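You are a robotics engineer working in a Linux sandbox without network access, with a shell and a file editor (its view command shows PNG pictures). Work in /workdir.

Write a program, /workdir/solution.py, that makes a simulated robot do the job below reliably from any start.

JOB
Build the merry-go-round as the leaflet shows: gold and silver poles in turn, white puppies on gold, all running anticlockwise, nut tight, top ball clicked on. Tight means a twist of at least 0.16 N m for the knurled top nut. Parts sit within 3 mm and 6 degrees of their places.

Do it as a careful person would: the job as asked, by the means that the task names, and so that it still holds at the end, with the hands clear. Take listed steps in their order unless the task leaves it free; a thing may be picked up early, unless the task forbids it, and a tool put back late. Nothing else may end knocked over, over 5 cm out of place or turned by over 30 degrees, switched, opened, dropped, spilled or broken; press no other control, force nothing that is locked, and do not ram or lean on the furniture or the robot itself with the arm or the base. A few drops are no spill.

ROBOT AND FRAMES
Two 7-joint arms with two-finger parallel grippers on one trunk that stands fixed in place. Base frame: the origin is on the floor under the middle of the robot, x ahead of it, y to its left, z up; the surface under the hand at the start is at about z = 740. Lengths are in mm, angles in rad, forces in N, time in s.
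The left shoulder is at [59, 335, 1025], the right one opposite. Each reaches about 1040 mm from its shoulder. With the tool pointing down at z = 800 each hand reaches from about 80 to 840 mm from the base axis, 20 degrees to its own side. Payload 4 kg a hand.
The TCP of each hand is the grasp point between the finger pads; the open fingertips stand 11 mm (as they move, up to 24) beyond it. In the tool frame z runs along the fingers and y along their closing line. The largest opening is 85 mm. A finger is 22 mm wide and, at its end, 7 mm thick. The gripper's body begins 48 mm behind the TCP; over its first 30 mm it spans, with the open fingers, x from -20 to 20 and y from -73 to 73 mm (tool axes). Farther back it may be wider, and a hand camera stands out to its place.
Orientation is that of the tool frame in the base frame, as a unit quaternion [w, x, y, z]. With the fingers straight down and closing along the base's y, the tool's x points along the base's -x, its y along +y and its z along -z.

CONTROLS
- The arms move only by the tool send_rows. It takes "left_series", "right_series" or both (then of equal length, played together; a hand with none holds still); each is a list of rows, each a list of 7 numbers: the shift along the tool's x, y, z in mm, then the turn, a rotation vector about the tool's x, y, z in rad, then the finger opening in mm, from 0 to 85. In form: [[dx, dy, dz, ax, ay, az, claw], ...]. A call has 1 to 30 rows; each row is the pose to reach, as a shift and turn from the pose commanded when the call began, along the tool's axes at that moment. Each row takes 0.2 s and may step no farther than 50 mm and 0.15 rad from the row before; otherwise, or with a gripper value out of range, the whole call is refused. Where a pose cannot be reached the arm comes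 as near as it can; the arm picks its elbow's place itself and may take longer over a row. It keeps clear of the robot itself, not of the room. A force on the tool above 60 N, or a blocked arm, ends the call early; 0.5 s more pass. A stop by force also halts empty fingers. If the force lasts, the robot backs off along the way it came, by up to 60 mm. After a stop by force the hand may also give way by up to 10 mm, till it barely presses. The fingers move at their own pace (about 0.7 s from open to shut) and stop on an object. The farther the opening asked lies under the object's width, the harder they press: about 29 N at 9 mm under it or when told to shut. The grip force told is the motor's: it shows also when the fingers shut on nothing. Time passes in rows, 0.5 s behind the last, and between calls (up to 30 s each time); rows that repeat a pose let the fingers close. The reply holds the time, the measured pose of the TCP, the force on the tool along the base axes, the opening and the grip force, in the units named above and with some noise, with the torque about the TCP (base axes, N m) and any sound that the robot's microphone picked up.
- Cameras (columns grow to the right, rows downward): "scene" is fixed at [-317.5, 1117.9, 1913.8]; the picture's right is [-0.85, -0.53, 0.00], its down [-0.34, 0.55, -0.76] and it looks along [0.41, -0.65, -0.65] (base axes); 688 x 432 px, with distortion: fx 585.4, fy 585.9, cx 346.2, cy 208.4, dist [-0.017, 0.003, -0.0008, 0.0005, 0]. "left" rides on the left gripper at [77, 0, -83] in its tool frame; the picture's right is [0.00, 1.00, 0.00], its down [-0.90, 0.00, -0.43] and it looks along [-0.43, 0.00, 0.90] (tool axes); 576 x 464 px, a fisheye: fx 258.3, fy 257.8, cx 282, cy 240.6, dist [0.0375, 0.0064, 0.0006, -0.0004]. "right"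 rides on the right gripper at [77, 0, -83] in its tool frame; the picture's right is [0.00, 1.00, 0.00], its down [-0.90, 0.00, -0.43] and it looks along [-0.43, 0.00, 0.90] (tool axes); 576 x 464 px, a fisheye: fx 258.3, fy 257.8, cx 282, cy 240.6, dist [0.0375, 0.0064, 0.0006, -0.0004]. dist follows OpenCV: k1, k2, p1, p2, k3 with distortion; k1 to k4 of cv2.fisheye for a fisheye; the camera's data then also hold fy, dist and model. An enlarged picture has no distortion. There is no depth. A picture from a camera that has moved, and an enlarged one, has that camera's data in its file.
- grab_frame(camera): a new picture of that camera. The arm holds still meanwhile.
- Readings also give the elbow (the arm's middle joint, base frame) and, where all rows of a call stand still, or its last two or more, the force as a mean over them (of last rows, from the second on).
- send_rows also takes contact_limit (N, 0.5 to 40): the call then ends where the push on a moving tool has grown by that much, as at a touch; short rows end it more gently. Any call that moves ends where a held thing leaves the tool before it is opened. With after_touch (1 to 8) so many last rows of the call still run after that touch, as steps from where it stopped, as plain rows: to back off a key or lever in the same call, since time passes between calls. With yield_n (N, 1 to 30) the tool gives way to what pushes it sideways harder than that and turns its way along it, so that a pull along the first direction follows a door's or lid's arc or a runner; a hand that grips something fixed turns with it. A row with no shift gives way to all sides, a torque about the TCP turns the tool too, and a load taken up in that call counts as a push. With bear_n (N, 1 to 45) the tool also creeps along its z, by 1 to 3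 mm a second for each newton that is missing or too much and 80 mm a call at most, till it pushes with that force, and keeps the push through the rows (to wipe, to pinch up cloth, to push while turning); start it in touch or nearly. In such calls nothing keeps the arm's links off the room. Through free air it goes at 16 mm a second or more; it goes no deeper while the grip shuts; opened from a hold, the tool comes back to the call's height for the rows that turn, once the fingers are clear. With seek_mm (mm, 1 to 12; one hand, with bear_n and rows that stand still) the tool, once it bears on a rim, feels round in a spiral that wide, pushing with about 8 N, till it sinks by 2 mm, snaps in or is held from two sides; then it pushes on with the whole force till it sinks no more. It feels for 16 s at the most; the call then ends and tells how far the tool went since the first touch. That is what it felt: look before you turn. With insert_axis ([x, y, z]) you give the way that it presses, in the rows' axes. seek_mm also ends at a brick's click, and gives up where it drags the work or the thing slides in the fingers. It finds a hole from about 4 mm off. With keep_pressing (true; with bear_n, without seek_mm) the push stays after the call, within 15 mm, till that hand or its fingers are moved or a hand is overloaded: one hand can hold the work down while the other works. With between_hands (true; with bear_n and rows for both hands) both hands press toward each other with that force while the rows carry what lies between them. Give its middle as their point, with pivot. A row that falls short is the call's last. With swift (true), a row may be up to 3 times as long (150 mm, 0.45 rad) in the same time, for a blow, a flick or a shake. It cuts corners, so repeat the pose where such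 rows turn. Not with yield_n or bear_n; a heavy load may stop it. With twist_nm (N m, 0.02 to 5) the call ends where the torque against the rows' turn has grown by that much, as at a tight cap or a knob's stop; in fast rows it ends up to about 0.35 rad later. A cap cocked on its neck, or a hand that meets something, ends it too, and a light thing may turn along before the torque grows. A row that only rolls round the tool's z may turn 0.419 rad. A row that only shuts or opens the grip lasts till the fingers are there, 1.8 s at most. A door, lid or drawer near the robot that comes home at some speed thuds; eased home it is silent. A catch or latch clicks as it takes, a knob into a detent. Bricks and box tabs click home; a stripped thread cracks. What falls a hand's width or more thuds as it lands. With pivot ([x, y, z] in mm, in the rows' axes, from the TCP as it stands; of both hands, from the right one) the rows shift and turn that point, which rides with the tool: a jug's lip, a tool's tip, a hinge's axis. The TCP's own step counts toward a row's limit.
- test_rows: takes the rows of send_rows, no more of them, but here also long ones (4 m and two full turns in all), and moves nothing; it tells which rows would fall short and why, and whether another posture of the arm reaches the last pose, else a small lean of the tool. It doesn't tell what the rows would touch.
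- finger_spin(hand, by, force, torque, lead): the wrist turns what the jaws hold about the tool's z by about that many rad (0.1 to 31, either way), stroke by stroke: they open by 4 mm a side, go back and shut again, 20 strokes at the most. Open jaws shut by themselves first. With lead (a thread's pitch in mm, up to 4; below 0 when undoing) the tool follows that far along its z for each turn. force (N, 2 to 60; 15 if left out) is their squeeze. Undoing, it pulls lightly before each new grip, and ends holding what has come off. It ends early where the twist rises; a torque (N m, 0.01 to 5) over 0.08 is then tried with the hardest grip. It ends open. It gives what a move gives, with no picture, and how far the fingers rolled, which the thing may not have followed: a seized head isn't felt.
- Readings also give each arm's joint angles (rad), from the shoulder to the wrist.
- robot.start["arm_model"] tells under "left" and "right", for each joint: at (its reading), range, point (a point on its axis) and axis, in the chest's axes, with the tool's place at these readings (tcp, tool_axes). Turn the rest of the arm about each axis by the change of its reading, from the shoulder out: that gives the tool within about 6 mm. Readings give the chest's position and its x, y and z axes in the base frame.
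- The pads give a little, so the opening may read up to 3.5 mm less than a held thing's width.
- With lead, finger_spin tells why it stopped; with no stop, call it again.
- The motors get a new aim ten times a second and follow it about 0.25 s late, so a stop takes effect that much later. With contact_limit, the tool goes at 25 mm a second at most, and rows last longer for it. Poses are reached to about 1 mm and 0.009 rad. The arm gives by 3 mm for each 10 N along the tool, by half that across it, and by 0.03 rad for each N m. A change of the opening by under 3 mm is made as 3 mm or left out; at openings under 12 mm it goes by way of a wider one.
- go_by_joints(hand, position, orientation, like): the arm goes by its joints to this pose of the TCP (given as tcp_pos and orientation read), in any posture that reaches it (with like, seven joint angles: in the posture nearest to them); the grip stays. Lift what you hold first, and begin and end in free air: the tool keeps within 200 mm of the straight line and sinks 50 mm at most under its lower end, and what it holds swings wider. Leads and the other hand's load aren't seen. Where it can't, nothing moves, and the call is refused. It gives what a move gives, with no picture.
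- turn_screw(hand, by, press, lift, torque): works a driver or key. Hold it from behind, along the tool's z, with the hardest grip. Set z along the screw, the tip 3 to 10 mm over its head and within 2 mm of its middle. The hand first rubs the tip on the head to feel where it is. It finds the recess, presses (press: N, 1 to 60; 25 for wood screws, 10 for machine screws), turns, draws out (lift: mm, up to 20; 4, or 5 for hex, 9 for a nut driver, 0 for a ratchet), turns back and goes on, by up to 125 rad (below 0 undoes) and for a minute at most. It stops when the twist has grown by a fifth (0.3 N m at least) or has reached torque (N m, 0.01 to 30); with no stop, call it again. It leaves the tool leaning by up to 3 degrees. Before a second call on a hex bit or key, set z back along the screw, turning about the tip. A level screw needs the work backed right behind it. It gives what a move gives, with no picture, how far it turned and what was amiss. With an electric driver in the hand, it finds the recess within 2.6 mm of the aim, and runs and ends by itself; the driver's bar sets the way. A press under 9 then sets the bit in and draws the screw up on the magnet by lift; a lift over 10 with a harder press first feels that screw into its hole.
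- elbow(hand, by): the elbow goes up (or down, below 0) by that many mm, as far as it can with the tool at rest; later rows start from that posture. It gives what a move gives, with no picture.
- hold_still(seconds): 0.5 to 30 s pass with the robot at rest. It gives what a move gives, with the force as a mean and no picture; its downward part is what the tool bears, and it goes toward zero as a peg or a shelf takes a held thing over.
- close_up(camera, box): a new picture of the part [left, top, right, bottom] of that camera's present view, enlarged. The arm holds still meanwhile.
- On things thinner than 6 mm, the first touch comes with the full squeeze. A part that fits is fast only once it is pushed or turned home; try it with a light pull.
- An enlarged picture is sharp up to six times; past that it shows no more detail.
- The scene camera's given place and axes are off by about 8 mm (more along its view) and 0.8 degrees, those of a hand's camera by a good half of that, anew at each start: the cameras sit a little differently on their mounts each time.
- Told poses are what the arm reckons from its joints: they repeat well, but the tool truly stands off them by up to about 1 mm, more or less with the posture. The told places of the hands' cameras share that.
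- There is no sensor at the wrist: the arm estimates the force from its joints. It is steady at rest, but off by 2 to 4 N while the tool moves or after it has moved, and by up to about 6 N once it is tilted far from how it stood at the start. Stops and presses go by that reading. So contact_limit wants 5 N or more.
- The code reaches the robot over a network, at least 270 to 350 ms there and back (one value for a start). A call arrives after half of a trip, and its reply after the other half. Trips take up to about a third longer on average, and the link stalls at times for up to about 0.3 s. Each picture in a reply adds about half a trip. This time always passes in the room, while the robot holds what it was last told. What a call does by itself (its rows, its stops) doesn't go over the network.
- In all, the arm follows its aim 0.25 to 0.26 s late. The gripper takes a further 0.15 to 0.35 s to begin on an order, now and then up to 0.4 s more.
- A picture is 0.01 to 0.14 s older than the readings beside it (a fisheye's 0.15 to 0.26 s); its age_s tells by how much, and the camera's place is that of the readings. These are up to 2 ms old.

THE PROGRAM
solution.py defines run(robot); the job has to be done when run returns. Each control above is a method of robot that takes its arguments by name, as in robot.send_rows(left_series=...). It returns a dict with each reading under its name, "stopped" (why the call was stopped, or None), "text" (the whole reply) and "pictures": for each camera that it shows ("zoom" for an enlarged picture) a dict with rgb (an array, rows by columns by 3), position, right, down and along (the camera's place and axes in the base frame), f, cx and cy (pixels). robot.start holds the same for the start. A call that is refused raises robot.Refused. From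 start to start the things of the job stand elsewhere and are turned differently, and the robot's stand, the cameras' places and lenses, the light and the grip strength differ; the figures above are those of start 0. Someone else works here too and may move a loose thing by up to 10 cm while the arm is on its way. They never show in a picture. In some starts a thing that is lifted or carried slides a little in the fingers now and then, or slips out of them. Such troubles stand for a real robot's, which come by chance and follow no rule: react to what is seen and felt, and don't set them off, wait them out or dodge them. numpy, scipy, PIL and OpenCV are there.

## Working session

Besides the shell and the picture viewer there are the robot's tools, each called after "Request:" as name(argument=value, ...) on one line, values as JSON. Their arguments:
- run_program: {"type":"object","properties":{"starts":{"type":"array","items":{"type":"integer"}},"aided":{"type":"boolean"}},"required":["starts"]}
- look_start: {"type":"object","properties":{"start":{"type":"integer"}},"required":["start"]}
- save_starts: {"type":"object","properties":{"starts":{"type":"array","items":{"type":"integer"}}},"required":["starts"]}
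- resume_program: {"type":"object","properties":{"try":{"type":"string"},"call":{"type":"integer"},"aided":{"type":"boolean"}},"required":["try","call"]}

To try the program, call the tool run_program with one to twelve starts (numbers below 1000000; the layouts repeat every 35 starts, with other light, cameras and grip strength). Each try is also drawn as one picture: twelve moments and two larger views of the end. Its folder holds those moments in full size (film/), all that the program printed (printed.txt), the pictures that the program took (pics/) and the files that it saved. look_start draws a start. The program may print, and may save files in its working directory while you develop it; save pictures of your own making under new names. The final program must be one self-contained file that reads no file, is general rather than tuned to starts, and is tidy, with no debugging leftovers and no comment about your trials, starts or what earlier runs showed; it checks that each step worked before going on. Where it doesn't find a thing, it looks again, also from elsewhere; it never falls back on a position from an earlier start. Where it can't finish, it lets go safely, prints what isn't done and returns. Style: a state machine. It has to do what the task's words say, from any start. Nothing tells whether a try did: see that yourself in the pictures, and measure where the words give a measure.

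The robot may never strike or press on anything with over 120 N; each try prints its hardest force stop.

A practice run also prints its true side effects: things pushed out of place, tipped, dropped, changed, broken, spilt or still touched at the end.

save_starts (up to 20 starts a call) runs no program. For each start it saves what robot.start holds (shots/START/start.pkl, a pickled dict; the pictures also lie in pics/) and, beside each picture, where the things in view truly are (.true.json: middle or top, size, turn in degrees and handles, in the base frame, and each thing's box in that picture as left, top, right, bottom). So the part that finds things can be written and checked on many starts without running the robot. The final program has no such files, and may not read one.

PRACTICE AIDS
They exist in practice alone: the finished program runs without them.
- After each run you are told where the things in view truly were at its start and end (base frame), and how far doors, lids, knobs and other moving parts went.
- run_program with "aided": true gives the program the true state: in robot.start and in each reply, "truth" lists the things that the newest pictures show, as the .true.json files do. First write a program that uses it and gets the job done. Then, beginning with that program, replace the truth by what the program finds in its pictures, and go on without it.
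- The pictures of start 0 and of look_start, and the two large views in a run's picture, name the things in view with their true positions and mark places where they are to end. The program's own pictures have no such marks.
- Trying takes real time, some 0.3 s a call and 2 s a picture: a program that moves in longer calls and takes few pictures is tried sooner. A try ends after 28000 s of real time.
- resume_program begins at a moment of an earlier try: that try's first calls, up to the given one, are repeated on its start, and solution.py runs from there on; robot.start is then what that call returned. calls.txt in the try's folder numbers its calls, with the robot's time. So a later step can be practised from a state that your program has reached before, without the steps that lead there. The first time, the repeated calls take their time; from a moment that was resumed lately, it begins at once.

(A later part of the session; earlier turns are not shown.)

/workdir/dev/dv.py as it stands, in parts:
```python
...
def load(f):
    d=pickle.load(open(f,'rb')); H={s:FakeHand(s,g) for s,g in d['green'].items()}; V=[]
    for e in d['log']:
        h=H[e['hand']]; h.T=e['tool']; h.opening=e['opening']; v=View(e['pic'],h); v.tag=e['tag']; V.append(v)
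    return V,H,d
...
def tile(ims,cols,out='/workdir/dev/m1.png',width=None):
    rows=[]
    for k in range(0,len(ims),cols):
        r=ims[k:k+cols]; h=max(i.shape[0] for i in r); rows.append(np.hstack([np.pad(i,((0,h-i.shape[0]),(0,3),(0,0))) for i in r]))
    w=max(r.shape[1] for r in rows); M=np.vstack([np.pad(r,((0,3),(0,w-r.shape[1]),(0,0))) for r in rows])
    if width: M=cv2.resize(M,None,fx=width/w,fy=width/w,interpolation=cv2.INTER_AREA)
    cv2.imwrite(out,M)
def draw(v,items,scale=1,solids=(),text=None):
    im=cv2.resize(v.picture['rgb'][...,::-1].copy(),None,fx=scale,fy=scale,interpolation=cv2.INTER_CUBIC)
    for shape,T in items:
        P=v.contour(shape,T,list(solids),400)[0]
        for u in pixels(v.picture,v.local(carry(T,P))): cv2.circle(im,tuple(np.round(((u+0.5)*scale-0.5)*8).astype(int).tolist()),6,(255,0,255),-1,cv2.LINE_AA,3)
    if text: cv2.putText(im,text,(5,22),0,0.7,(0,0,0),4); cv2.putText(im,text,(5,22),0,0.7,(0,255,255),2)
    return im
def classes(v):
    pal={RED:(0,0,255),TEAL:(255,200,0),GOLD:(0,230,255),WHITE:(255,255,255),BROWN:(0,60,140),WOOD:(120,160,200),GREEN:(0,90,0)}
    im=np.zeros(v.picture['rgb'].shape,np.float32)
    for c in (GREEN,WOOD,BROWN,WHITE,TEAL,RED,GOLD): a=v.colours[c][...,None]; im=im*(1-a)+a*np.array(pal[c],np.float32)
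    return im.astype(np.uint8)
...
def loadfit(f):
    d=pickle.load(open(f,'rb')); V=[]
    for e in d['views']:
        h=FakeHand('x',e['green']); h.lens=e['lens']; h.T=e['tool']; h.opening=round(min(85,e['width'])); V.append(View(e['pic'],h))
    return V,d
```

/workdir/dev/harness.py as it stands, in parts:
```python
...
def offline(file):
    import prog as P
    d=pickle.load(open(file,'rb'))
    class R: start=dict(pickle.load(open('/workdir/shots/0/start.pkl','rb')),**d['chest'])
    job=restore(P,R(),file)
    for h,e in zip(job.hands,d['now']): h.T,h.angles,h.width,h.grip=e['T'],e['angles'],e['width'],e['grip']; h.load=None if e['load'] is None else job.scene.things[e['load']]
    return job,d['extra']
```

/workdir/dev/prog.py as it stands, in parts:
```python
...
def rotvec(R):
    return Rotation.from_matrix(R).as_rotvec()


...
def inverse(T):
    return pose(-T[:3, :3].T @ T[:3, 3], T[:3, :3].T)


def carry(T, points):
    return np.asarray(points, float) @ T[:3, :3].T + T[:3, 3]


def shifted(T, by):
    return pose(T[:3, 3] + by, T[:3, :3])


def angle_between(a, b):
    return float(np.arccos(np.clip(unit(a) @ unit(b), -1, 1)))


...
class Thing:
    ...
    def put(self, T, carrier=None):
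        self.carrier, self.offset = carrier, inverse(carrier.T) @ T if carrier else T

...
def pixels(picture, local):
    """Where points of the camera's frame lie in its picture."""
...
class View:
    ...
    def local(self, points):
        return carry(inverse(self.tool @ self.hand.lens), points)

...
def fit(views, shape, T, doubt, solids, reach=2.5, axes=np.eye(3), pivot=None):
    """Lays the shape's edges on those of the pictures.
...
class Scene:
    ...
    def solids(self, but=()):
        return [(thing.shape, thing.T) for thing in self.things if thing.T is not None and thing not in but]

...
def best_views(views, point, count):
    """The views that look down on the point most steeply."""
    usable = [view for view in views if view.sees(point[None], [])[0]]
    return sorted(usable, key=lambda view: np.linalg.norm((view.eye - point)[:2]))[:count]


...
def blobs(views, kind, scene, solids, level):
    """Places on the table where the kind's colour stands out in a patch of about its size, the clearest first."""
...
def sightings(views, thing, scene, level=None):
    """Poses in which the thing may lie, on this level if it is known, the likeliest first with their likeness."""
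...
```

View /workdir/runs/024_start1/fits/cal_left.jpg

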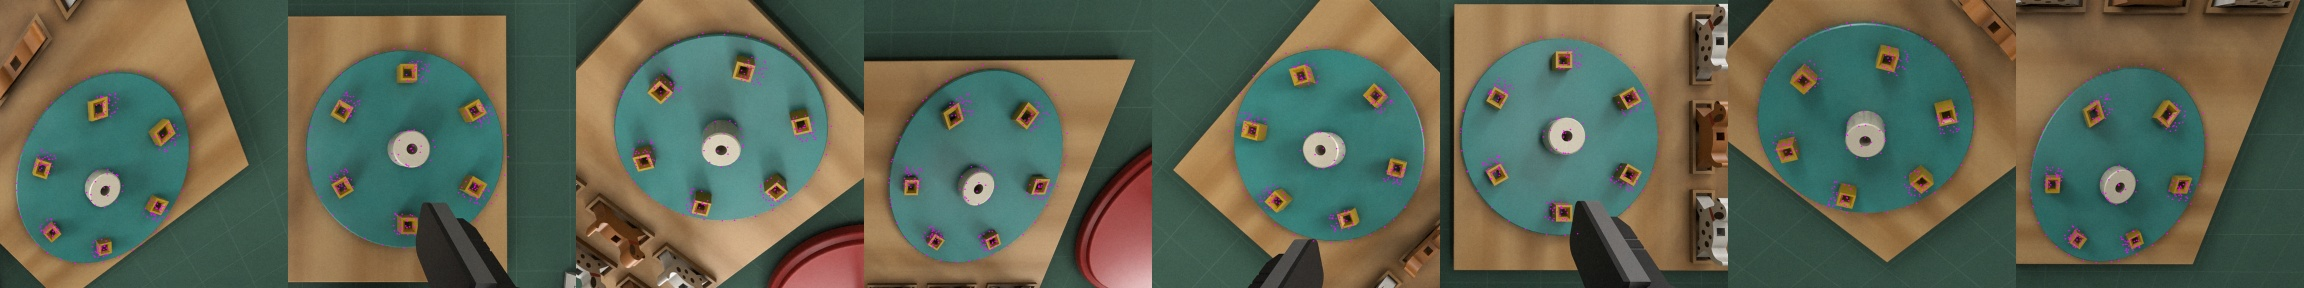

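```bash
cd /workdir; cat dev/mont.py; cat dev/t10.py; cat dev/dv.py | head -60; ls runs/024_start5/fits | tr '\n' ' ' | cut -c1-1500; ls runs/024_start5 runs/024_start5/pics | head -60 | tr '\n' ' '
```

```text
import cv2,sys,numpy as np
def mont(files,cols,out,scale=1,crop=None):
    ims=[]
    for f in files:
        im=cv2.imread(f)
        if crop: im=im[crop[1]:crop[3],crop[0]:crop[2]]
        im=cv2.resize(im,None,fx=scale,fy=scale,interpolation=cv2.INTER_CUBIC if scale>1 else cv2.INTER_AREA)
        cv2.putText(im,f.split('/')[1] if 'shots' in f else f.split('/')[-1],(5,18),0,0.6,(0,255,255),2)
        ims.append(im)
    h=max(i.shape[0] for i in ims); w=max(i.shape[1] for i in ims)
    rows=(len(ims)+cols-1)//cols
    M=np.zeros((rows*h,cols*w,3),np.uint8)
    for k,i in enumerate(ims):
        M[k//cols*h:k//cols*h+i.shape[0],k%cols*w:k%cols*w+i.shape[1]]=i
    cv2.imwrite(out,M)
if __name__=='__main__':
    mont(sys.argv[4:],int(sys.argv[2]),sys.argv[1],float(sys.argv[3]))
"""re-run measured() on saved inspect views"""
from dv import *
import glob,os,prog as P
K={k.name:k for k in vars(P).values() if isinstance(k,Kind)}
for f in sys.argv[1:]:
    V,d=loadfit(f)
    if d['state']!='inspect': continue
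    sc=Scene(); th=Thing(K[d['part']]); th.put(d['T']); sc.things=[th]; t=time.time()
    r=measured(V,th,sc); m=th.shape.middle
    print(f.split('/runs/')[-1],d['part'],'q',round(r.quality,2),carry(r.T,m).round(1),'vs old',(carry(r.T,m)-carry(d['found'],m)).round(1),'lean',round(np.degrees(angle_between(r.T[:3,2],Z)),1),'head',round(np.degrees(heading(r.T[:3,0])),1),round(time.time()-t,1),'s')
from prog import *
import pickle,time,sys
class FakeHand:
    def __init__(s,side,green): s.side=side; s.green=green; s.lens=LENS; s.load=None
    def bodies(s,T): return [(gripper(s.opening),T)]
def load(f):
    d=pickle.load(open(f,'rb')); H={s:FakeHand(s,g) for s,g in d['green'].items()}; V=[]
    for e in d['log']:
        h=H[e['hand']]; h.T=e['tool']; h.opening=e['opening']; v=View(e['pic'],h); v.tag=e['tag']; V.append(v)
    return V,H,d
def plane(v,o,a,b,ra,rb,res,step=5,img=None):
    us=np.arange(ra[0],ra[1],res); ws=np.arange(rb[1],rb[0],-res)
    P=np.array(o,float)+us[None,:,None]*np.array(a,float)+ws[:,None,None]*np.array(b,float)
    im=v.sample(v.picture['rgb'] if img is None else img,P)[...,::-1].copy(); ov=im.copy()
    for u in range(int(np.ceil(ra[0]/step))*step,int(ra[1]),step):
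        x=int(round((u-ra[0])/res)); cv2.line(ov,(x,0),(x,len(ws)),(255,0,0),1)
        if u%(2*step)==0: [cv2.putText(i,str(u),(x+2,12),0,0.4,(255,0,0),1) for i in (im,ov)]
    for w in range(int(np.ceil(rb[0]/step))*step,int(rb[1]),step):
        y=int(round((rb[1]-w)/res)); cv2.line(ov,(0,y),(len(us),y),(255,0,0),1)
        if w%(2*step)==0: [cv2.putText(i,str(w),(2,y-2),0,0.4,(255,0,0),1) for i in (im,ov)]
    return cv2.addWeighted(im,0.7,ov,0.3,0)
def tile(ims,cols,out='/workdir/dev/m1.png',width=None):
    rows=[]
    for k in range(0,len(ims),cols):
        r=ims[k:k+cols]; h=max(i.shape[0] for i in r); rows.append(np.hstack([np.pad(i,((0,h-i.shape[0]),(0,3),(0,0))) for i in r]))
    w=max(r.shape[1] for r in rows); M=np.vstack([np.pad(r,((0,3),(0,w-r.shape[1]),(0,0))) for r in rows])
    if width: M=cv2.resize(M,None,fx=width/w,fy=width/w,interpolation=cv2.INTER_AREA)
    cv2.imwrite(out,M)
def draw(v,items,scale=1,solids=(),text=None):
    im=cv2.resize(v.picture['rgb'][...,::-1].copy(),None,fx=scale,fy=scale,interpolation=cv2.INTER_CUBIC)
    for shape,T in items:
        P=v.contour(shape,T,list(solids),400)[0]
        for u in pixels(v.picture,v.local(carry(T,P))): cv2.circle(im,tuple(np.round(((u+0.5)*scale-0.5)*8).astype(int).tolist()),6,(255,0,255),-1,cv2.LINE_AA,3)
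    if text: cv2.putText(im,text,(5,22),0,0.7,(0,0,0),4); cv2.putText(im,text,(5,22),0,0.7,(0,255,255),2)
    return im
def classes(v):
    pal={RED:(0,0,255),TEAL:(255,200,0),GOLD:(0,230,255),WHITE:(255,255,255),BROWN:(0,60,140),WOOD:(120,160,200),GREEN:(0,90,0)}
    im=np.zeros(v.picture['rgb'].shape,np.float32)
    for c in (GREEN,WOOD,BROWN,WHITE,TEAL,RED,GOLD): a=v.colours[c][...,None]; im=im*(1-a)+a*np.array(pal[c],np.float32)
    return im.astype(np.uint8)
def truth(d,n): return [np.array(t['centre']) for t in d['truth'] if n in t['name']]
def fitparams(name,make,x0,views,names,solids=(),Ls=(8,5,3,2,1.5,1,1),h=0.5):
    x=np.array(x0,float); hs=np.ones(len(x))*h
    def resid(x,M):
        sh,T=make(x); r=[]
        for v,Q,n,w,P0 in M:
            P,m,s=sh.contour(carry(inverse(T),v.eye),3000); P=carry(T,P); m=m@T[:3,:3].T
            D=np.linalg.norm(P0[:,None]-P[None],axis=2)+15*(1-n@m.T); j=D.argmin(1)
            r.append(((Q-P[j])*m[j]).sum(1))
        return np.concatenate(r)
    for Lr in Ls:
        sh,T=make(x); M=[]
        for v in views:
            P,n,_=v.contour(sh,T,list(solids),200)
            if len(P)<15: continue
            P=carry(T,P); n=n@T[:3,:3].T; d,w=v.edges(P,n,Lr); M.append((v,P+d[:,None]*n,n,w,P))
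        w0=np.concatenate([m[3] for m in M]); r=resid(x,M)
        J=np.stack([np.clip((resid(x-e*hs,M)-resid(x+e*hs,M))/(2*h),-8,8) for e in np.eye(len(x))],1); dx=np.zeros(len(x))
        for it in range(6):
            w=w0/(1+((r-J@dx)/(0.3+Lr/2*0.7**it))**2); dx=np.linalg.solve(J.T@(J*w[:,None])+0.1*np.eye(len(x)),J.T@(w*r))
001.pkl 001_aim.jpg 002.pkl 002_inspect.jpg 003.pkl 003_grasp.jpg 004.pkl 004_insert.jpg 005.pkl 005_insert.jpg 006.pkl 006_check.jpg 007.pkl 007_aim.jpg 008.pkl 008_inspect.jpg 009.pkl 009_grasp.jpg 010.pkl 010_insert.jpg 011.pkl 011_insert.jpg 012.pkl 012_check.jpg 013.pkl 013_aim.jpg 014.pkl 014_inspect.jpg 015.pkl 015_grasp.jpg 016.pkl 016_insert.jpg 017.pkl 017_insert.jpg 018.pkl 018_check.jpg 019.pkl 019_aim.jpg 020.pkl 020_inspect.jpg 021.pkl 021_grasp.jpg 022.pkl 022_insert.jpg 023.pkl 023_insert.jpg 024.pkl 024_check.jpg 025.pkl 025_aim.jpg 026.pkl 026_inspect.jpg 027.pkl 027_grasp.jpg 028.pkl 028_insert.jpg 029.pkl 029_insert.jpg 030.pkl 030_check.jpg 031.pkl 031_aim.jpg 032.pkl 032_inspect.jpg 033.pkl 033_grasp.jpg 034.pkl 034_insert.jpg 035.pkl 035_insert.jpg 036.pkl 036_check.jpg 037.pkl 037_aim.jpg 038.pkl 038_inspect.jpg 039.pkl 039_grasp.jpg 040.pkl 040_insert.jpg 041.pkl 041_insert.jpg 042.pkl 042_check.jpg 043.pkl 043_check.jpg 044.pkl 044_aim.jpg 045.pkl 045_inspect.jpg 046.pkl 046_aim.jpg 047.pkl 047_inspect.jpg 048.pkl 048_aim.jpg 049.pkl 049_inspect.jpg 050.pkl 050_aim.jpg 051.pkl 051_inspect.jpg cal_left.jpg cal_right.jpg 
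runs/024_start5: calls.txt ck_138.pkl ck_171.pkl ck_206.pkl ck_239.pkl ck_271.pkl ck_304.pkl ck_336.pkl ck_409.pkl ck_446.pkl ck_493.pkl ck_542.pkl ck_556.pkl ck_582.pkl ck_614.pkl ck_646.pkl ck_670.pkl film film.png fits log.txt pics pre_377.pkl pre_422.pkl pre_459.pkl pre_510.pkl pre_556.pkl pre_582.pkl pre_614.pkl pre_646.pkl printed.txt solution.py views_138.pkl views_409.pkl views_446.pkl views_493.pkl views_542.pkl views_582.pkl views_614.pkl views_646.pkl views_670.pkl  runs/024_start5/pics: 000_left.json 000_left.png 000_right.json 000_right.png 000_scene.json 000_scene.png 009_left.json 009_left.png 013_left.json 013_left.png 016_left.json 016_left.png 020_left.json 020_left.png 024_right.json 024_right.png 
```

```bash
cd /workdir; sed -n '/^\[336/,/^\[409/p' runs/024_start5/log.txt | cut -c1-330; cd runs/024_start5/fits; python3 /workdir/dev/mont.py /workdir/dev/m1.png 2 0.8 040_insert.jpg 042_check.jpg 043_check.jpg 045_inspect.jpg
```

```text
[336 t=724 real=726] done silver pole
[336 t=724 real=726] next_step gold pole
   truth leans [('s', 89, 0), ('g', 29, 0)] table -91.0 0
[336 t=724 real=726] choose gold pole
[336 t=724 real=727] aim gold pole
   loc#37 q=0.92 at [542.2 -38.8 786.4] d=[ 0.1  0.2 -0. ] rot=[-0.2  0.1 -0.8] lean=0.6
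[344 t=738 real=739] inspect gold pole
   meas#38 q=0.95 at [ 423.  -195.5  806.5] d=[-0.7  0.  -0.1] rot=[-0.  0.  0.] lean=0.0
[351 t=749 real=747] grasp gold pole
   pick right tilt 0 yaw -90 open 20 cost 0.6
   fit#39 q=0.97 at [ 423.  -195.5  806.5] d=[ 0. -0.  0.] rot=[ 0. -0.  0.] lean=0.0
[358 t=761 real=756] insert gold pole
   held#40 q=0.90 at [489.1  -5.4 884.8] d=[ 1.5 -0.5 -4.8] rot=[-0.9 -1.2  0. ] lean=1.6
   fit#41 q=0.90 at [542.1 -39.3 786.2] d=[-0.1 -0.4 -0.2] rot=[ 0.1 -0.  -0.1] lean=0.5
   call 365 send_rows stopped=stopped in row 4 (right hand): the force on the tool changed by as much as was asked; the commanded pose now lies on the row's line, as far along as the tool got {}  right: F=[1.1, 0.0, 2.1] w=5.9 p=[487.2, -3.8, 889.0]
[366 t=772 real=771] release gold pole
[368 t=776 real=776] check gold pole
   loc#42 q=0.62 at [487.3  -5.8 783.3] d=[-0.   0.  -0.5] rot=[ 0.1 -0.3 -0. ] lean=0.5
   loc#43 q=0.46 at [487.3  -5.8 783.9] d=[0.  0.  0.2] rot=[-0.7  2.8 -0.1] lean=3.2
  !! check: the gold pole is not in its place
[377 t=789 real=787] recover gold pole
[377 t=789 real=787] search gold pole
    moved: []
[409 t=837 real=838] next_step gold pole
```

View /workdir/dev/m1.png

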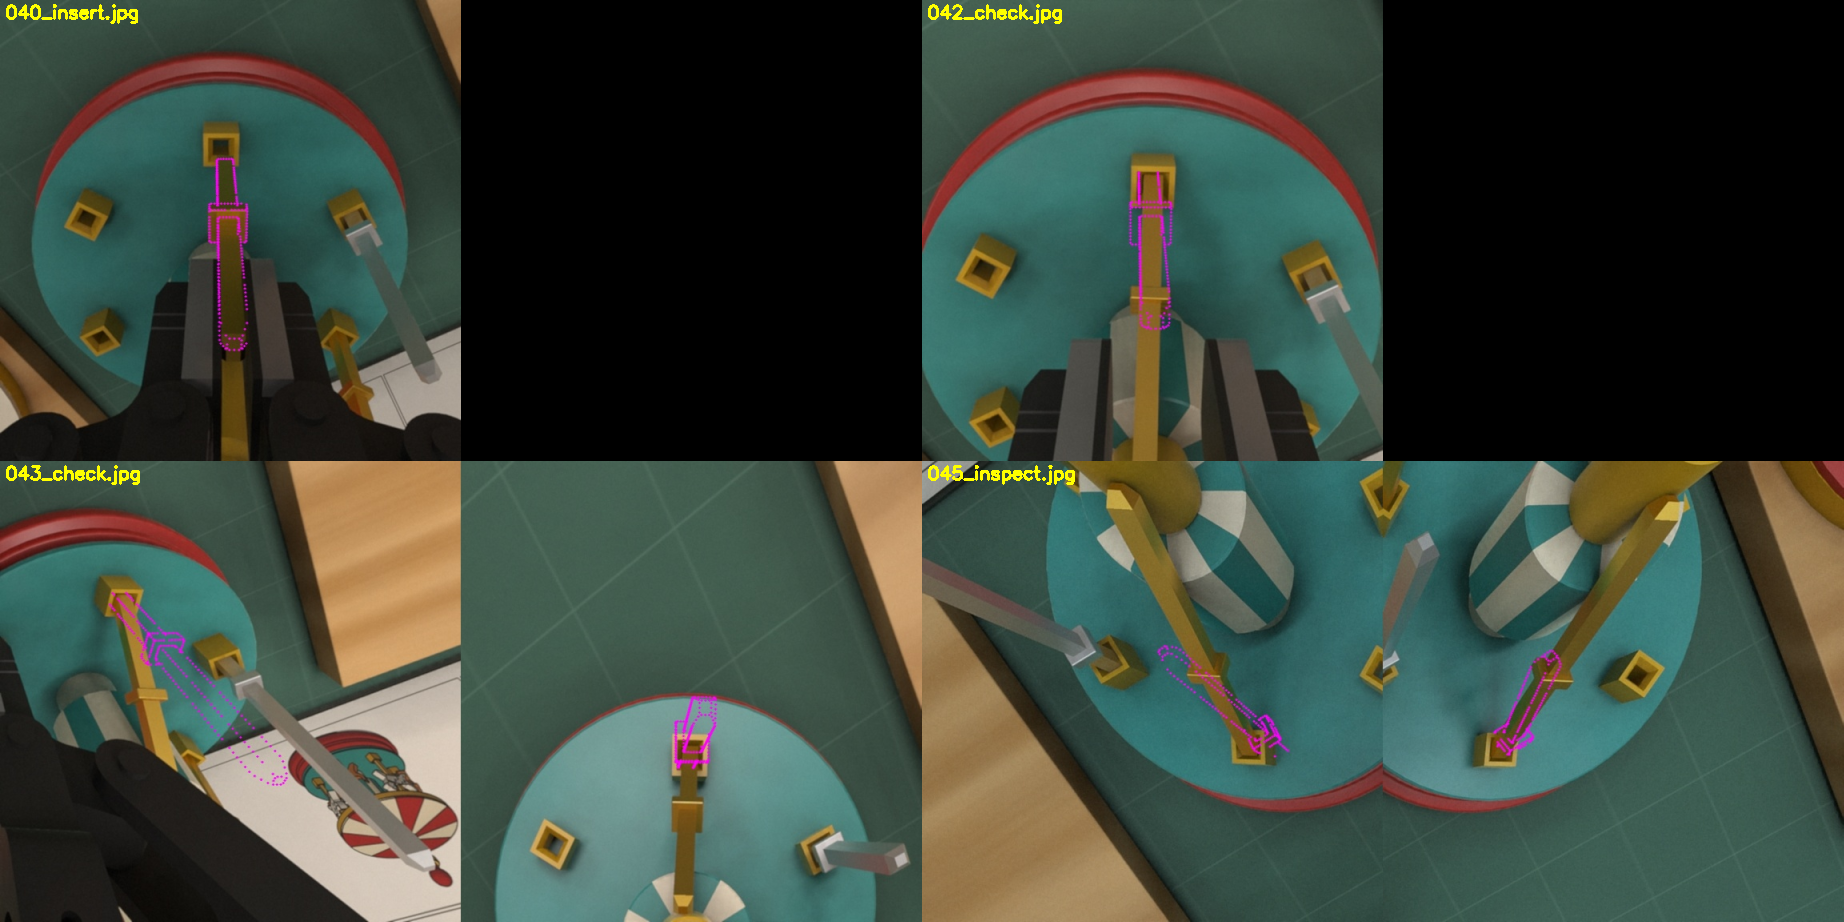

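```bash
cd /workdir; grep -h -B6 "left the tool\|slipped out" runs/0*/log.txt | grep "^\[\|left the tool\|slipped" | grep -v "done\|next_step\|choose\|aim\|inspect" | sed 's/stopped=stopped//; s/the commanded pose.*{}//' | cut -c1-210 | head -70; ls runs; cd runs/024_start14; python3 /workdir/dev/mont.py /workdir/dev/m1.png 2 1.5 $(ls pics/0[0-3]*_right.png | sed -n '2,5p')
```

```text
[289 t=572 real=108] grasp gold pole
   call 297 send_rows  in row 6 (right hand): the held thing left the tool;   right: F=[2.2, -2.9, -0.1] w=0.0 p=[471.9, -201.8, 894.8]
[411 t=766 real=213] grasp silver pole
   call 418 send_rows  in row 5 (left hand): the held thing left the tool;   left: F=[1.4, 1.0, -0.4] w=0.0 p=[544.2, 99.0, 918.3]
  !! grasp: the silver pole slipped out of the fingers
[383 t=712 real=103] grasp silver pole
   call 392 go_by_joints  (right hand): the held thing left the tool;   right: F=[1.1, -0.5, 0.4] w=0.0 p=[678.5, -96.5, 904.7]
   travel stuck the silver pole slipped out of the fingers stuck_392.pkl
[997 t=2003 real=510] grasp nut
   call 1004 send_rows  in row 5 (right hand): the held thing left the tool;   right: F=[0.7, -0.1, -0.6] w=0.0 p=[610.7, -329.5, 809.1]
  !! grasp: the nut slipped out of the fingers
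[412 t=850 real=826] grasp gold pole
   call 419 send_rows  in row 5 (right hand): the held thing left the tool;   right: F=[-0.2, 1.2, -1.3] w=0.0 p=[473.0, -144.4, 897.0]
  !! grasp: the gold pole slipped out of the fingers
[1235 t=2498 real=2909] recover brown puppy
[1236 t=2499 real=2914] search brown puppy
   call 1238 go_by_joints  (left hand): the held thing left the tool; the commanded pose is now the measured one {'heard': 'thud'}  left: F=[-3.2, 2.0, 3.6] w=0.0 p=[459.1, 454.4, 1001.0]
  !! search: the brown puppy slipped out of the fingers
003_start1
004_start1
005_start5
005_start7
006_start7
007_start7
008_start0
008_start14
008_start16
008_start27
009_start0
009_start7
010_start7
011_start7
012_start7
013_start7
014_start7
015_start7
016_start7
017_start7
018_start7
019_start7
020_start7
021_start7
022_start7
023_start7
024_start0
024_start1
024_start14
024_start5
```

View /workdir/dev/m1.png

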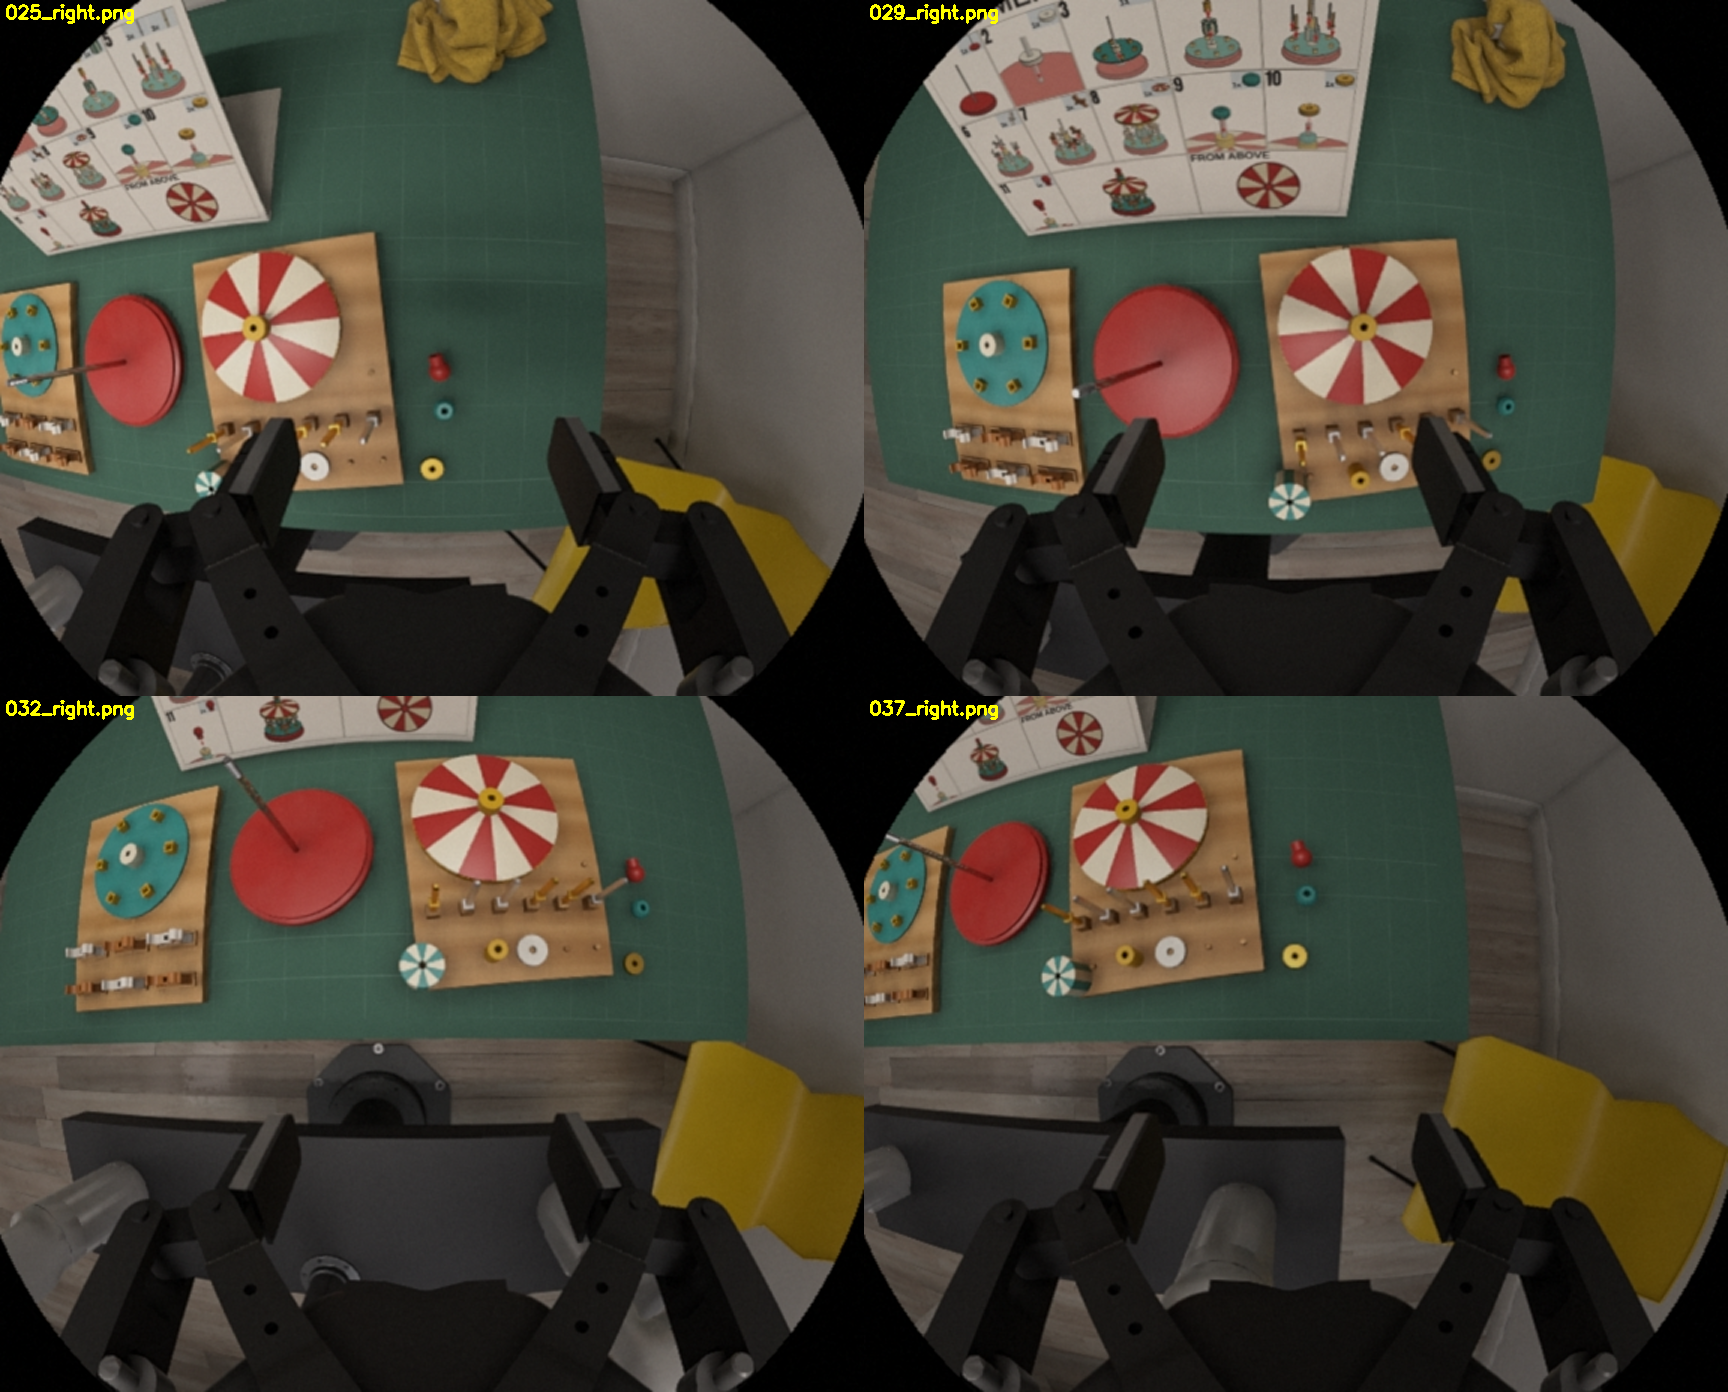

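```bash
cd /workdir/dev; cat > t15.py <<'E'
"""sightings of things in saved surveys: t15.py run call kind..."""
from dv import *
import harness,prog as P
def views(run,n):
    V,H,d=load(f'/workdir/runs/{run}/views_{n}.pkl')
    for s in H: H[s].lens=d['lens'][s]
    return V,d
if __name__=='__main__':
    run,n=sys.argv[1:3]; V,d=views(run,n); job,_=harness.offline(f'/workdir/runs/{run}/ck_{n}.pkl'); sc=job.scene
    for t in job.small: t.put(None)
    for t in job.small+[job.ring]:
        if t.kind.name not in sys.argv[3:]: continue
        t0=time.time(); sol=sc.solids([t])
        print(t.kind.name,'blobs',[b.round().astype(int).tolist() for b in blobs(V,t.kind,sc,sol,None)])
        for l,T in sightings(V,t,sc): print('   ',round(l,2),carry(T,t.shape.middle).round(),round(np.degrees(angle_between(T[:3,2],Z))))
        print(time.time()-t0)
E
python3 t15.py 024_start14 78 drum bead spacer nut "top ball"; python3 t15.py 024_start5 138 "bearing ring" drum; ls ../runs/*/views_*.pkl | wc -l; ls ../shots | wc -l; cat ../shots/14/pics/*scene.true.json | head -c 1200
```

```text
drum blobs [[456, -407, 765]]
    0.27 [ 450. -421.  762.] 0
1.4832348823547363
spacer blobs [[385, -211, 783], [385, -397, 765]]
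    0.86 [ 385. -211.  774.] 0
    0.44 [ 386. -401.  751.] 90
3.172778367996216
top ball blobs [[508, -405, 765], [706, -126, 765], [737, -113, 765], [700, -104, 765], [715, -85, 765], [734, -88, 765]]
    0.79 [ 509. -407.  752.] 77
4.342625141143799
nut blobs [[383, -397, 752], [386, -210, 770]]
    0.78 [ 384. -399.  746.] 0
    0.47 [ 388. -213.  772.] 90
2.9015305042266846
bead blobs [[457, -411, 756]]
    0.67 [ 458. -414.  748.] 0
1.8195550441741943
drum blobs [[376, -125, 765], [370, -344, 783]]
    0.47 [ 367. -130.  763.] 90
    0.16 [ 363. -356.  780.] 0
2.6841206550598145
bearing ring blobs [[370, -304, 767], [361, -124, 749], [284, 524, 749]]
    1.08 [ 370. -304.  762.] 0
    0.61 [ 367. -125.  758.] 90
    0.15 [292. 515. 758.] 90
3.597445487976074
54
35
{"time_s": 0.0, "things": [{"name": "round red base", "centre": [516.0, 18.0, 847.0], "size": [184.0, 184.0, 214.0], "yaw": -89.0, "tilt": 0, "foot_top_z": [740.0, 954.0], "box": [252, 168, 342, 255]}, {"name": "white bearing ring", "centre": [389.0, -258.0, 762.0], "size": [36.0, 36.0, 9.0], "yaw": -84.0, "tilt": 0, "foot_top_z": [758.0, 767.0], "box": [381, 144, 396, 155]}, {"name": "teal turntable", "centre": [543.0, 260.0, 772.0], "size": [172.0, 172.0, 27.0], "yaw": -90.0, "tilt": 0, "foot_top_z": [758.0, 785.0], "box": [177, 266, 280, 351]}, {"name": "gold pole", "centre": [431.0, -144.0, 806.0], "size": [11.0, 11.0, 96.0], "yaw": -84.0, "tilt": 0, "foot_top_z": [758.0, 854.0], "box": [356, 140, 362, 171]}, {"name": "white wooden puppy", "centre": [417.0, 337.0, 777.0], "size": [55.0, 12.0, 39.0], "yaw": -90.0, "tilt": 0, "foot_top_z": [758.0, 797.0], "box": [268, 340, 289, 383]}, {"name": "silver pole", "centre": [435.0, -182.0, 806.0], "size": [11.0, 11.0, 96.0], "yaw": -84.0, "tilt": 0, "foot_top_z":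 [758.0, 854.0], "box": [360, 130, 365, 161]}, {"name": "brown wooden puppy", "centre": [417.0, 259.0, 777.0], "size": [55.0, 12.0, 39.0], "yaw": -90.0, "tilt": 0, "foot_top_z"
```

```bash
cd /workdir/dev; cat > t16.py <<'E'
from t15 import *
run,n=sys.argv[1:3]; V,d=views(run,n); p=np.array(list(map(float,sys.argv[3:6]))); ims=[];ims2=[]
for v in best_views(V,p,5):
    u=pixels(v.picture,v.local(p)).astype(int); s=(slice(max(0,u[1]-35),u[1]+35),slice(max(0,u[0]-35),u[0]+35))
    ims.append(cv2.resize(v.picture['rgb'][s][...,::-1],(350,350),interpolation=cv2.INTER_NEAREST)); ims2.append(cv2.resize(classes(v)[s],(350,350),interpolation=cv2.INTER_NEAREST))
tile(ims+ims2,len(ims))
E
python3 t16.py 024_start14 78 365 -132 790
```

```text
(no output)
```

View /workdir/dev/m1.png

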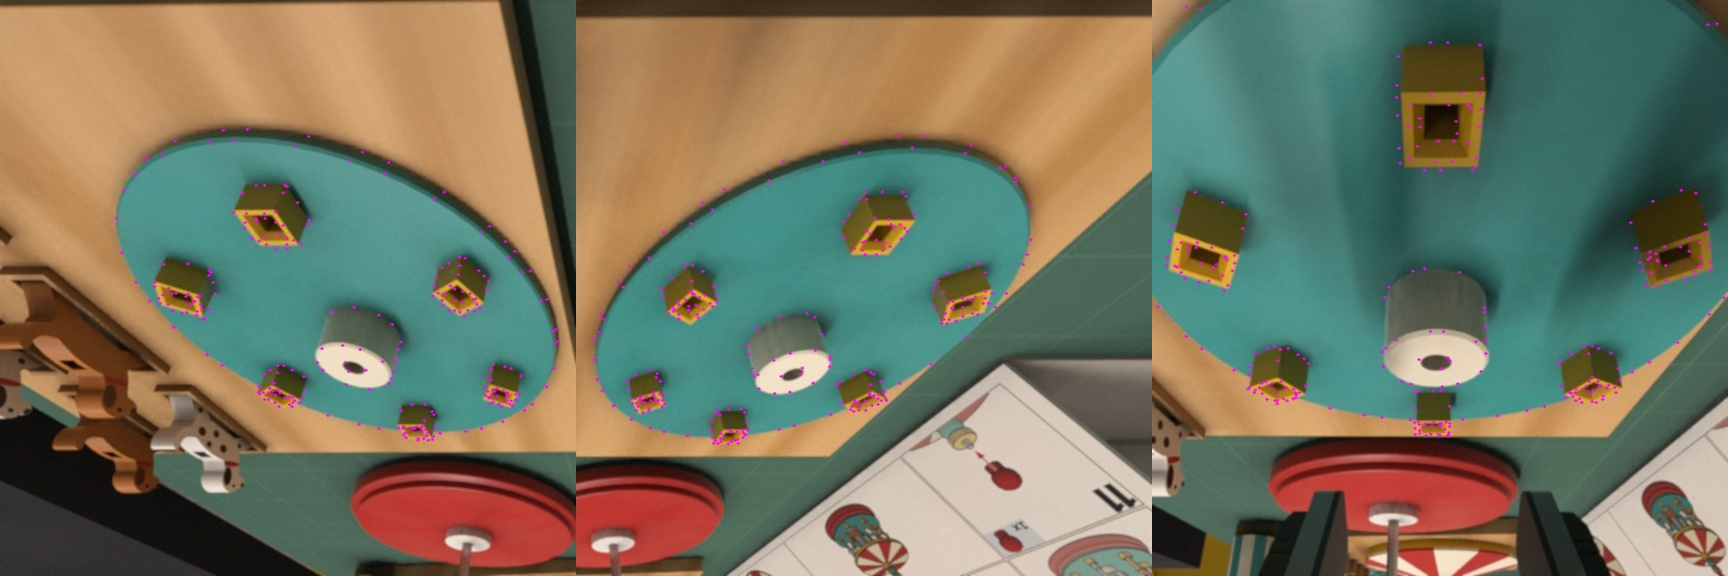

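```bash
cd /workdir/runs/024_start14/fits; python3 - <<'E'
import cv2,numpy as np
a=cv2.imread('008_inspect.jpg'); b=cv2.imread('009_grasp.jpg')
cv2.imwrite('/workdir/dev/m1.png',np.hstack([a,b]))
E
grep "#[89] " ../log.txt
```

```text
   meas#8 q=0.80 at [542.2 259.9 771.3] d=[-0.6 -0.5  0.5] rot=[ 0.  -0.  -0.1] lean=0.0
   fit#9 q=0.66 at [542.4 260.  771.3] d=[ 0.1  0.  -0.1] rot=[-0.  0.  0.] lean=0.0
```

View /workdir/dev/m1.png

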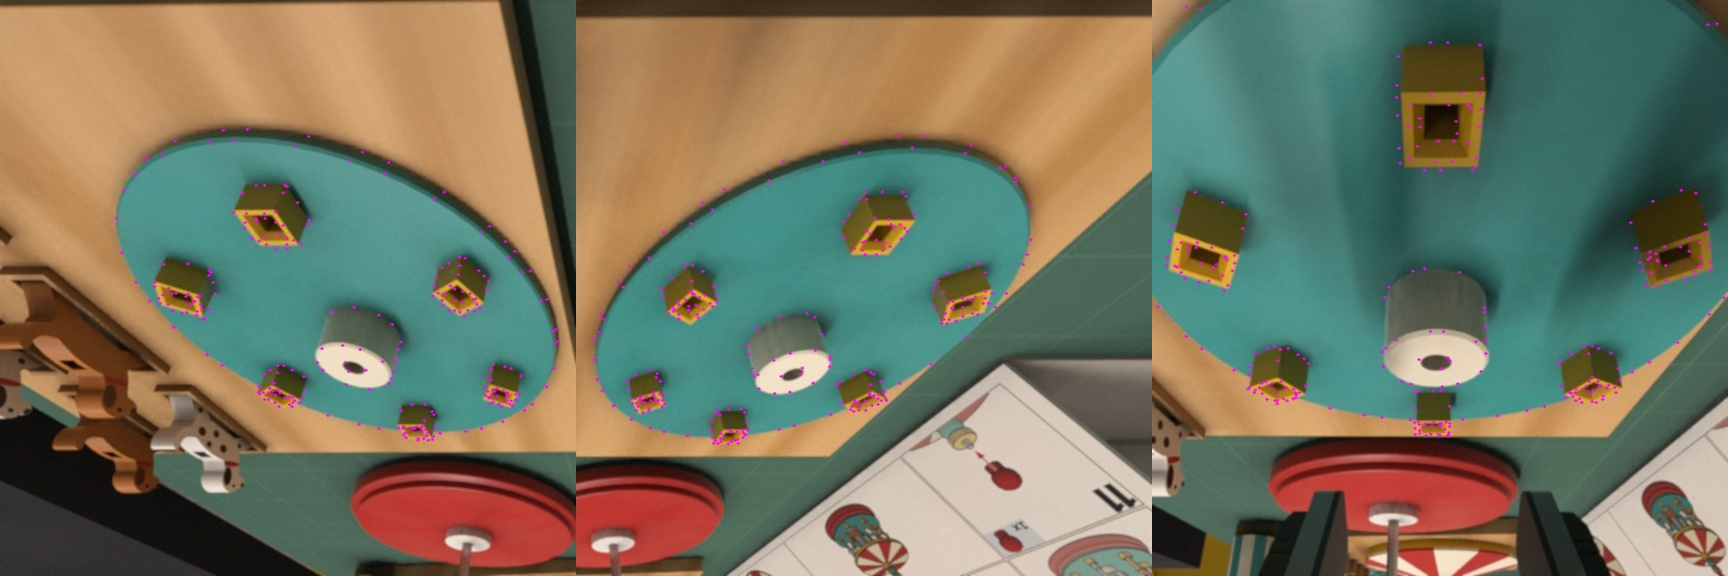

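```bash
cd /workdir/dev; sed -n 60,90p dv.py; cat > t17.py <<'E'
"""in-hand hypotheses"""
from dv import *
import prog as P
K={k.name:k for k in vars(P).values() if isinstance(k,Kind)}
V,d=loadfit(sys.argv[1]); v=V[0]; v.screens=v.screens[:1]; k=K[d['part']]; sh=k.shape; T0=d['T']; ax=v.tool[:3,:3]
pivot=carry(inverse(T0),carry(v.tool,[0,0,13.4]))
ims=[]
for sag,dbt in ((0,[.6,.8,.6]),(0,[.3,.8,2]),(3,[.3,.8,2]),(5,[.3,.8,2]),(5,[1.8,.8,1.8])):
    r=fit([v],sh,shifted(T0,-sag*Z),dbt+[0.01,0.03,0.01],[],2,ax,pivot)
    print(sag,dbt,round(r.quality,2),((carry(r.T,pivot)-carry(T0,pivot))@ax).round(1),np.degrees(rotvec(r.T[:3,:3]@T0[:3,:3].T)@ax).round(1),((r.T[:3,3]-T0[:3,3])@ax).round(1))
    ims.append(draw(v,[(sh,r.T)],2.4)[380:1250,540:830])
ims.append(draw(v,[],2.4)[380:1250,540:830])
tile(ims,6)
E
python3 t17.py ../runs/024_start5/fits/040.pkl
```

```text
            w=w0/(1+((r-J@dx)/(0.3+Lr/2*0.7**it))**2); dx=np.linalg.solve(J.T@(J*w[:,None])+0.1*np.eye(len(x)),J.T@(w*r))
        x+=dx
    print(name,dict(zip(names.split(),x.round(1).tolist())),'res',np.median(abs(r)).round(2))
    return x
def cal_truth(views,items):
    hand=views[0].hand
    for scale in narrowing(8,0.7):
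        rows,gaps,ws=[],[],[]
        for v in views:
            for shape,T in items:
                P,n,_=v.contour(shape,T,[],200)
                if len(P)<40: continue
                P=carry(T,P); n=n@T[:3,:3].T; g,w=v.edges(P,n,scale); C=(v.tool@hand.lens)[:3,:3]
                rows.append(np.c_[-n@C,-np.cross(P-v.eye,n)@C]); gaps.append(g); ws.append(w)
        x=robust_step(np.vstack(rows),np.concatenate(gaps),np.concatenate(ws),2*scale,np.array([.01]*3+[100]*3),0)
        hand.lens=hand.lens@pose(x[:3],turn(x[3:],1))
    e=inverse(LENS)@hand.lens; return e[:3,3].round(1),np.degrees(rotvec(e[:3,:3])).round(2)
def cal_all(V,H,d):
    b=truth(d,'base')[0]; t=truth(d,'turntable')[0]; r=truth(d,'ring')[0]
    items=[(lathe([(0,6),(92,6),(92,15.6),(85,15.6),(85,24),(4,24),(4,214),(0,214)],spacing=3),pose([b[0],b[1],740])),
      (lathe([(4.45,0),(86,0),(86,6),(15,6),(15,27),(4.45,27)],spacing=3),pose([t[0],t[1],758])),(tube(4.45,18,0,9),pose([r[0],r[1],758]))]
    return [cal_truth([v for v in V if v.hand.side==s],items) for s in H]
def loadfit(f):
    d=pickle.load(open(f,'rb')); V=[]
    for e in d['views']:
        h=FakeHand('x',e['green']); h.lens=e['lens']; h.T=e['tool']; h.opening=round(min(85,e['width'])); V.append(View(e['pic'],h))
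    return V,d
0 [0.6, 0.8, 0.6] 0.85 [0.1 0.1 0.1] [ 0.  -0.1 -0. ] [-0.   0.   0.1]
0 [0.3, 0.8, 2] 0.85 [0.  0.1 0.2] [ 0.  -0.1 -0. ] [-0.1  0.   0.2]
3 [0.3, 0.8, 2] 0.89 [-0.   0.2  1.3] [ 0.2 -0.5 -0. ] [-0.7 -0.   1.3]
5 [0.3, 0.8, 2] 0.83 [-0.   0.2  4.6] [ 0.1 -0.5 -0. ] [-0.7  0.   4.5]
5 [1.8, 0.8, 1.8] 0.94 [-1.3  0.3  4.4] [ 0.2 -1.2 -0. ] [-3.1  0.1  4.3]
```

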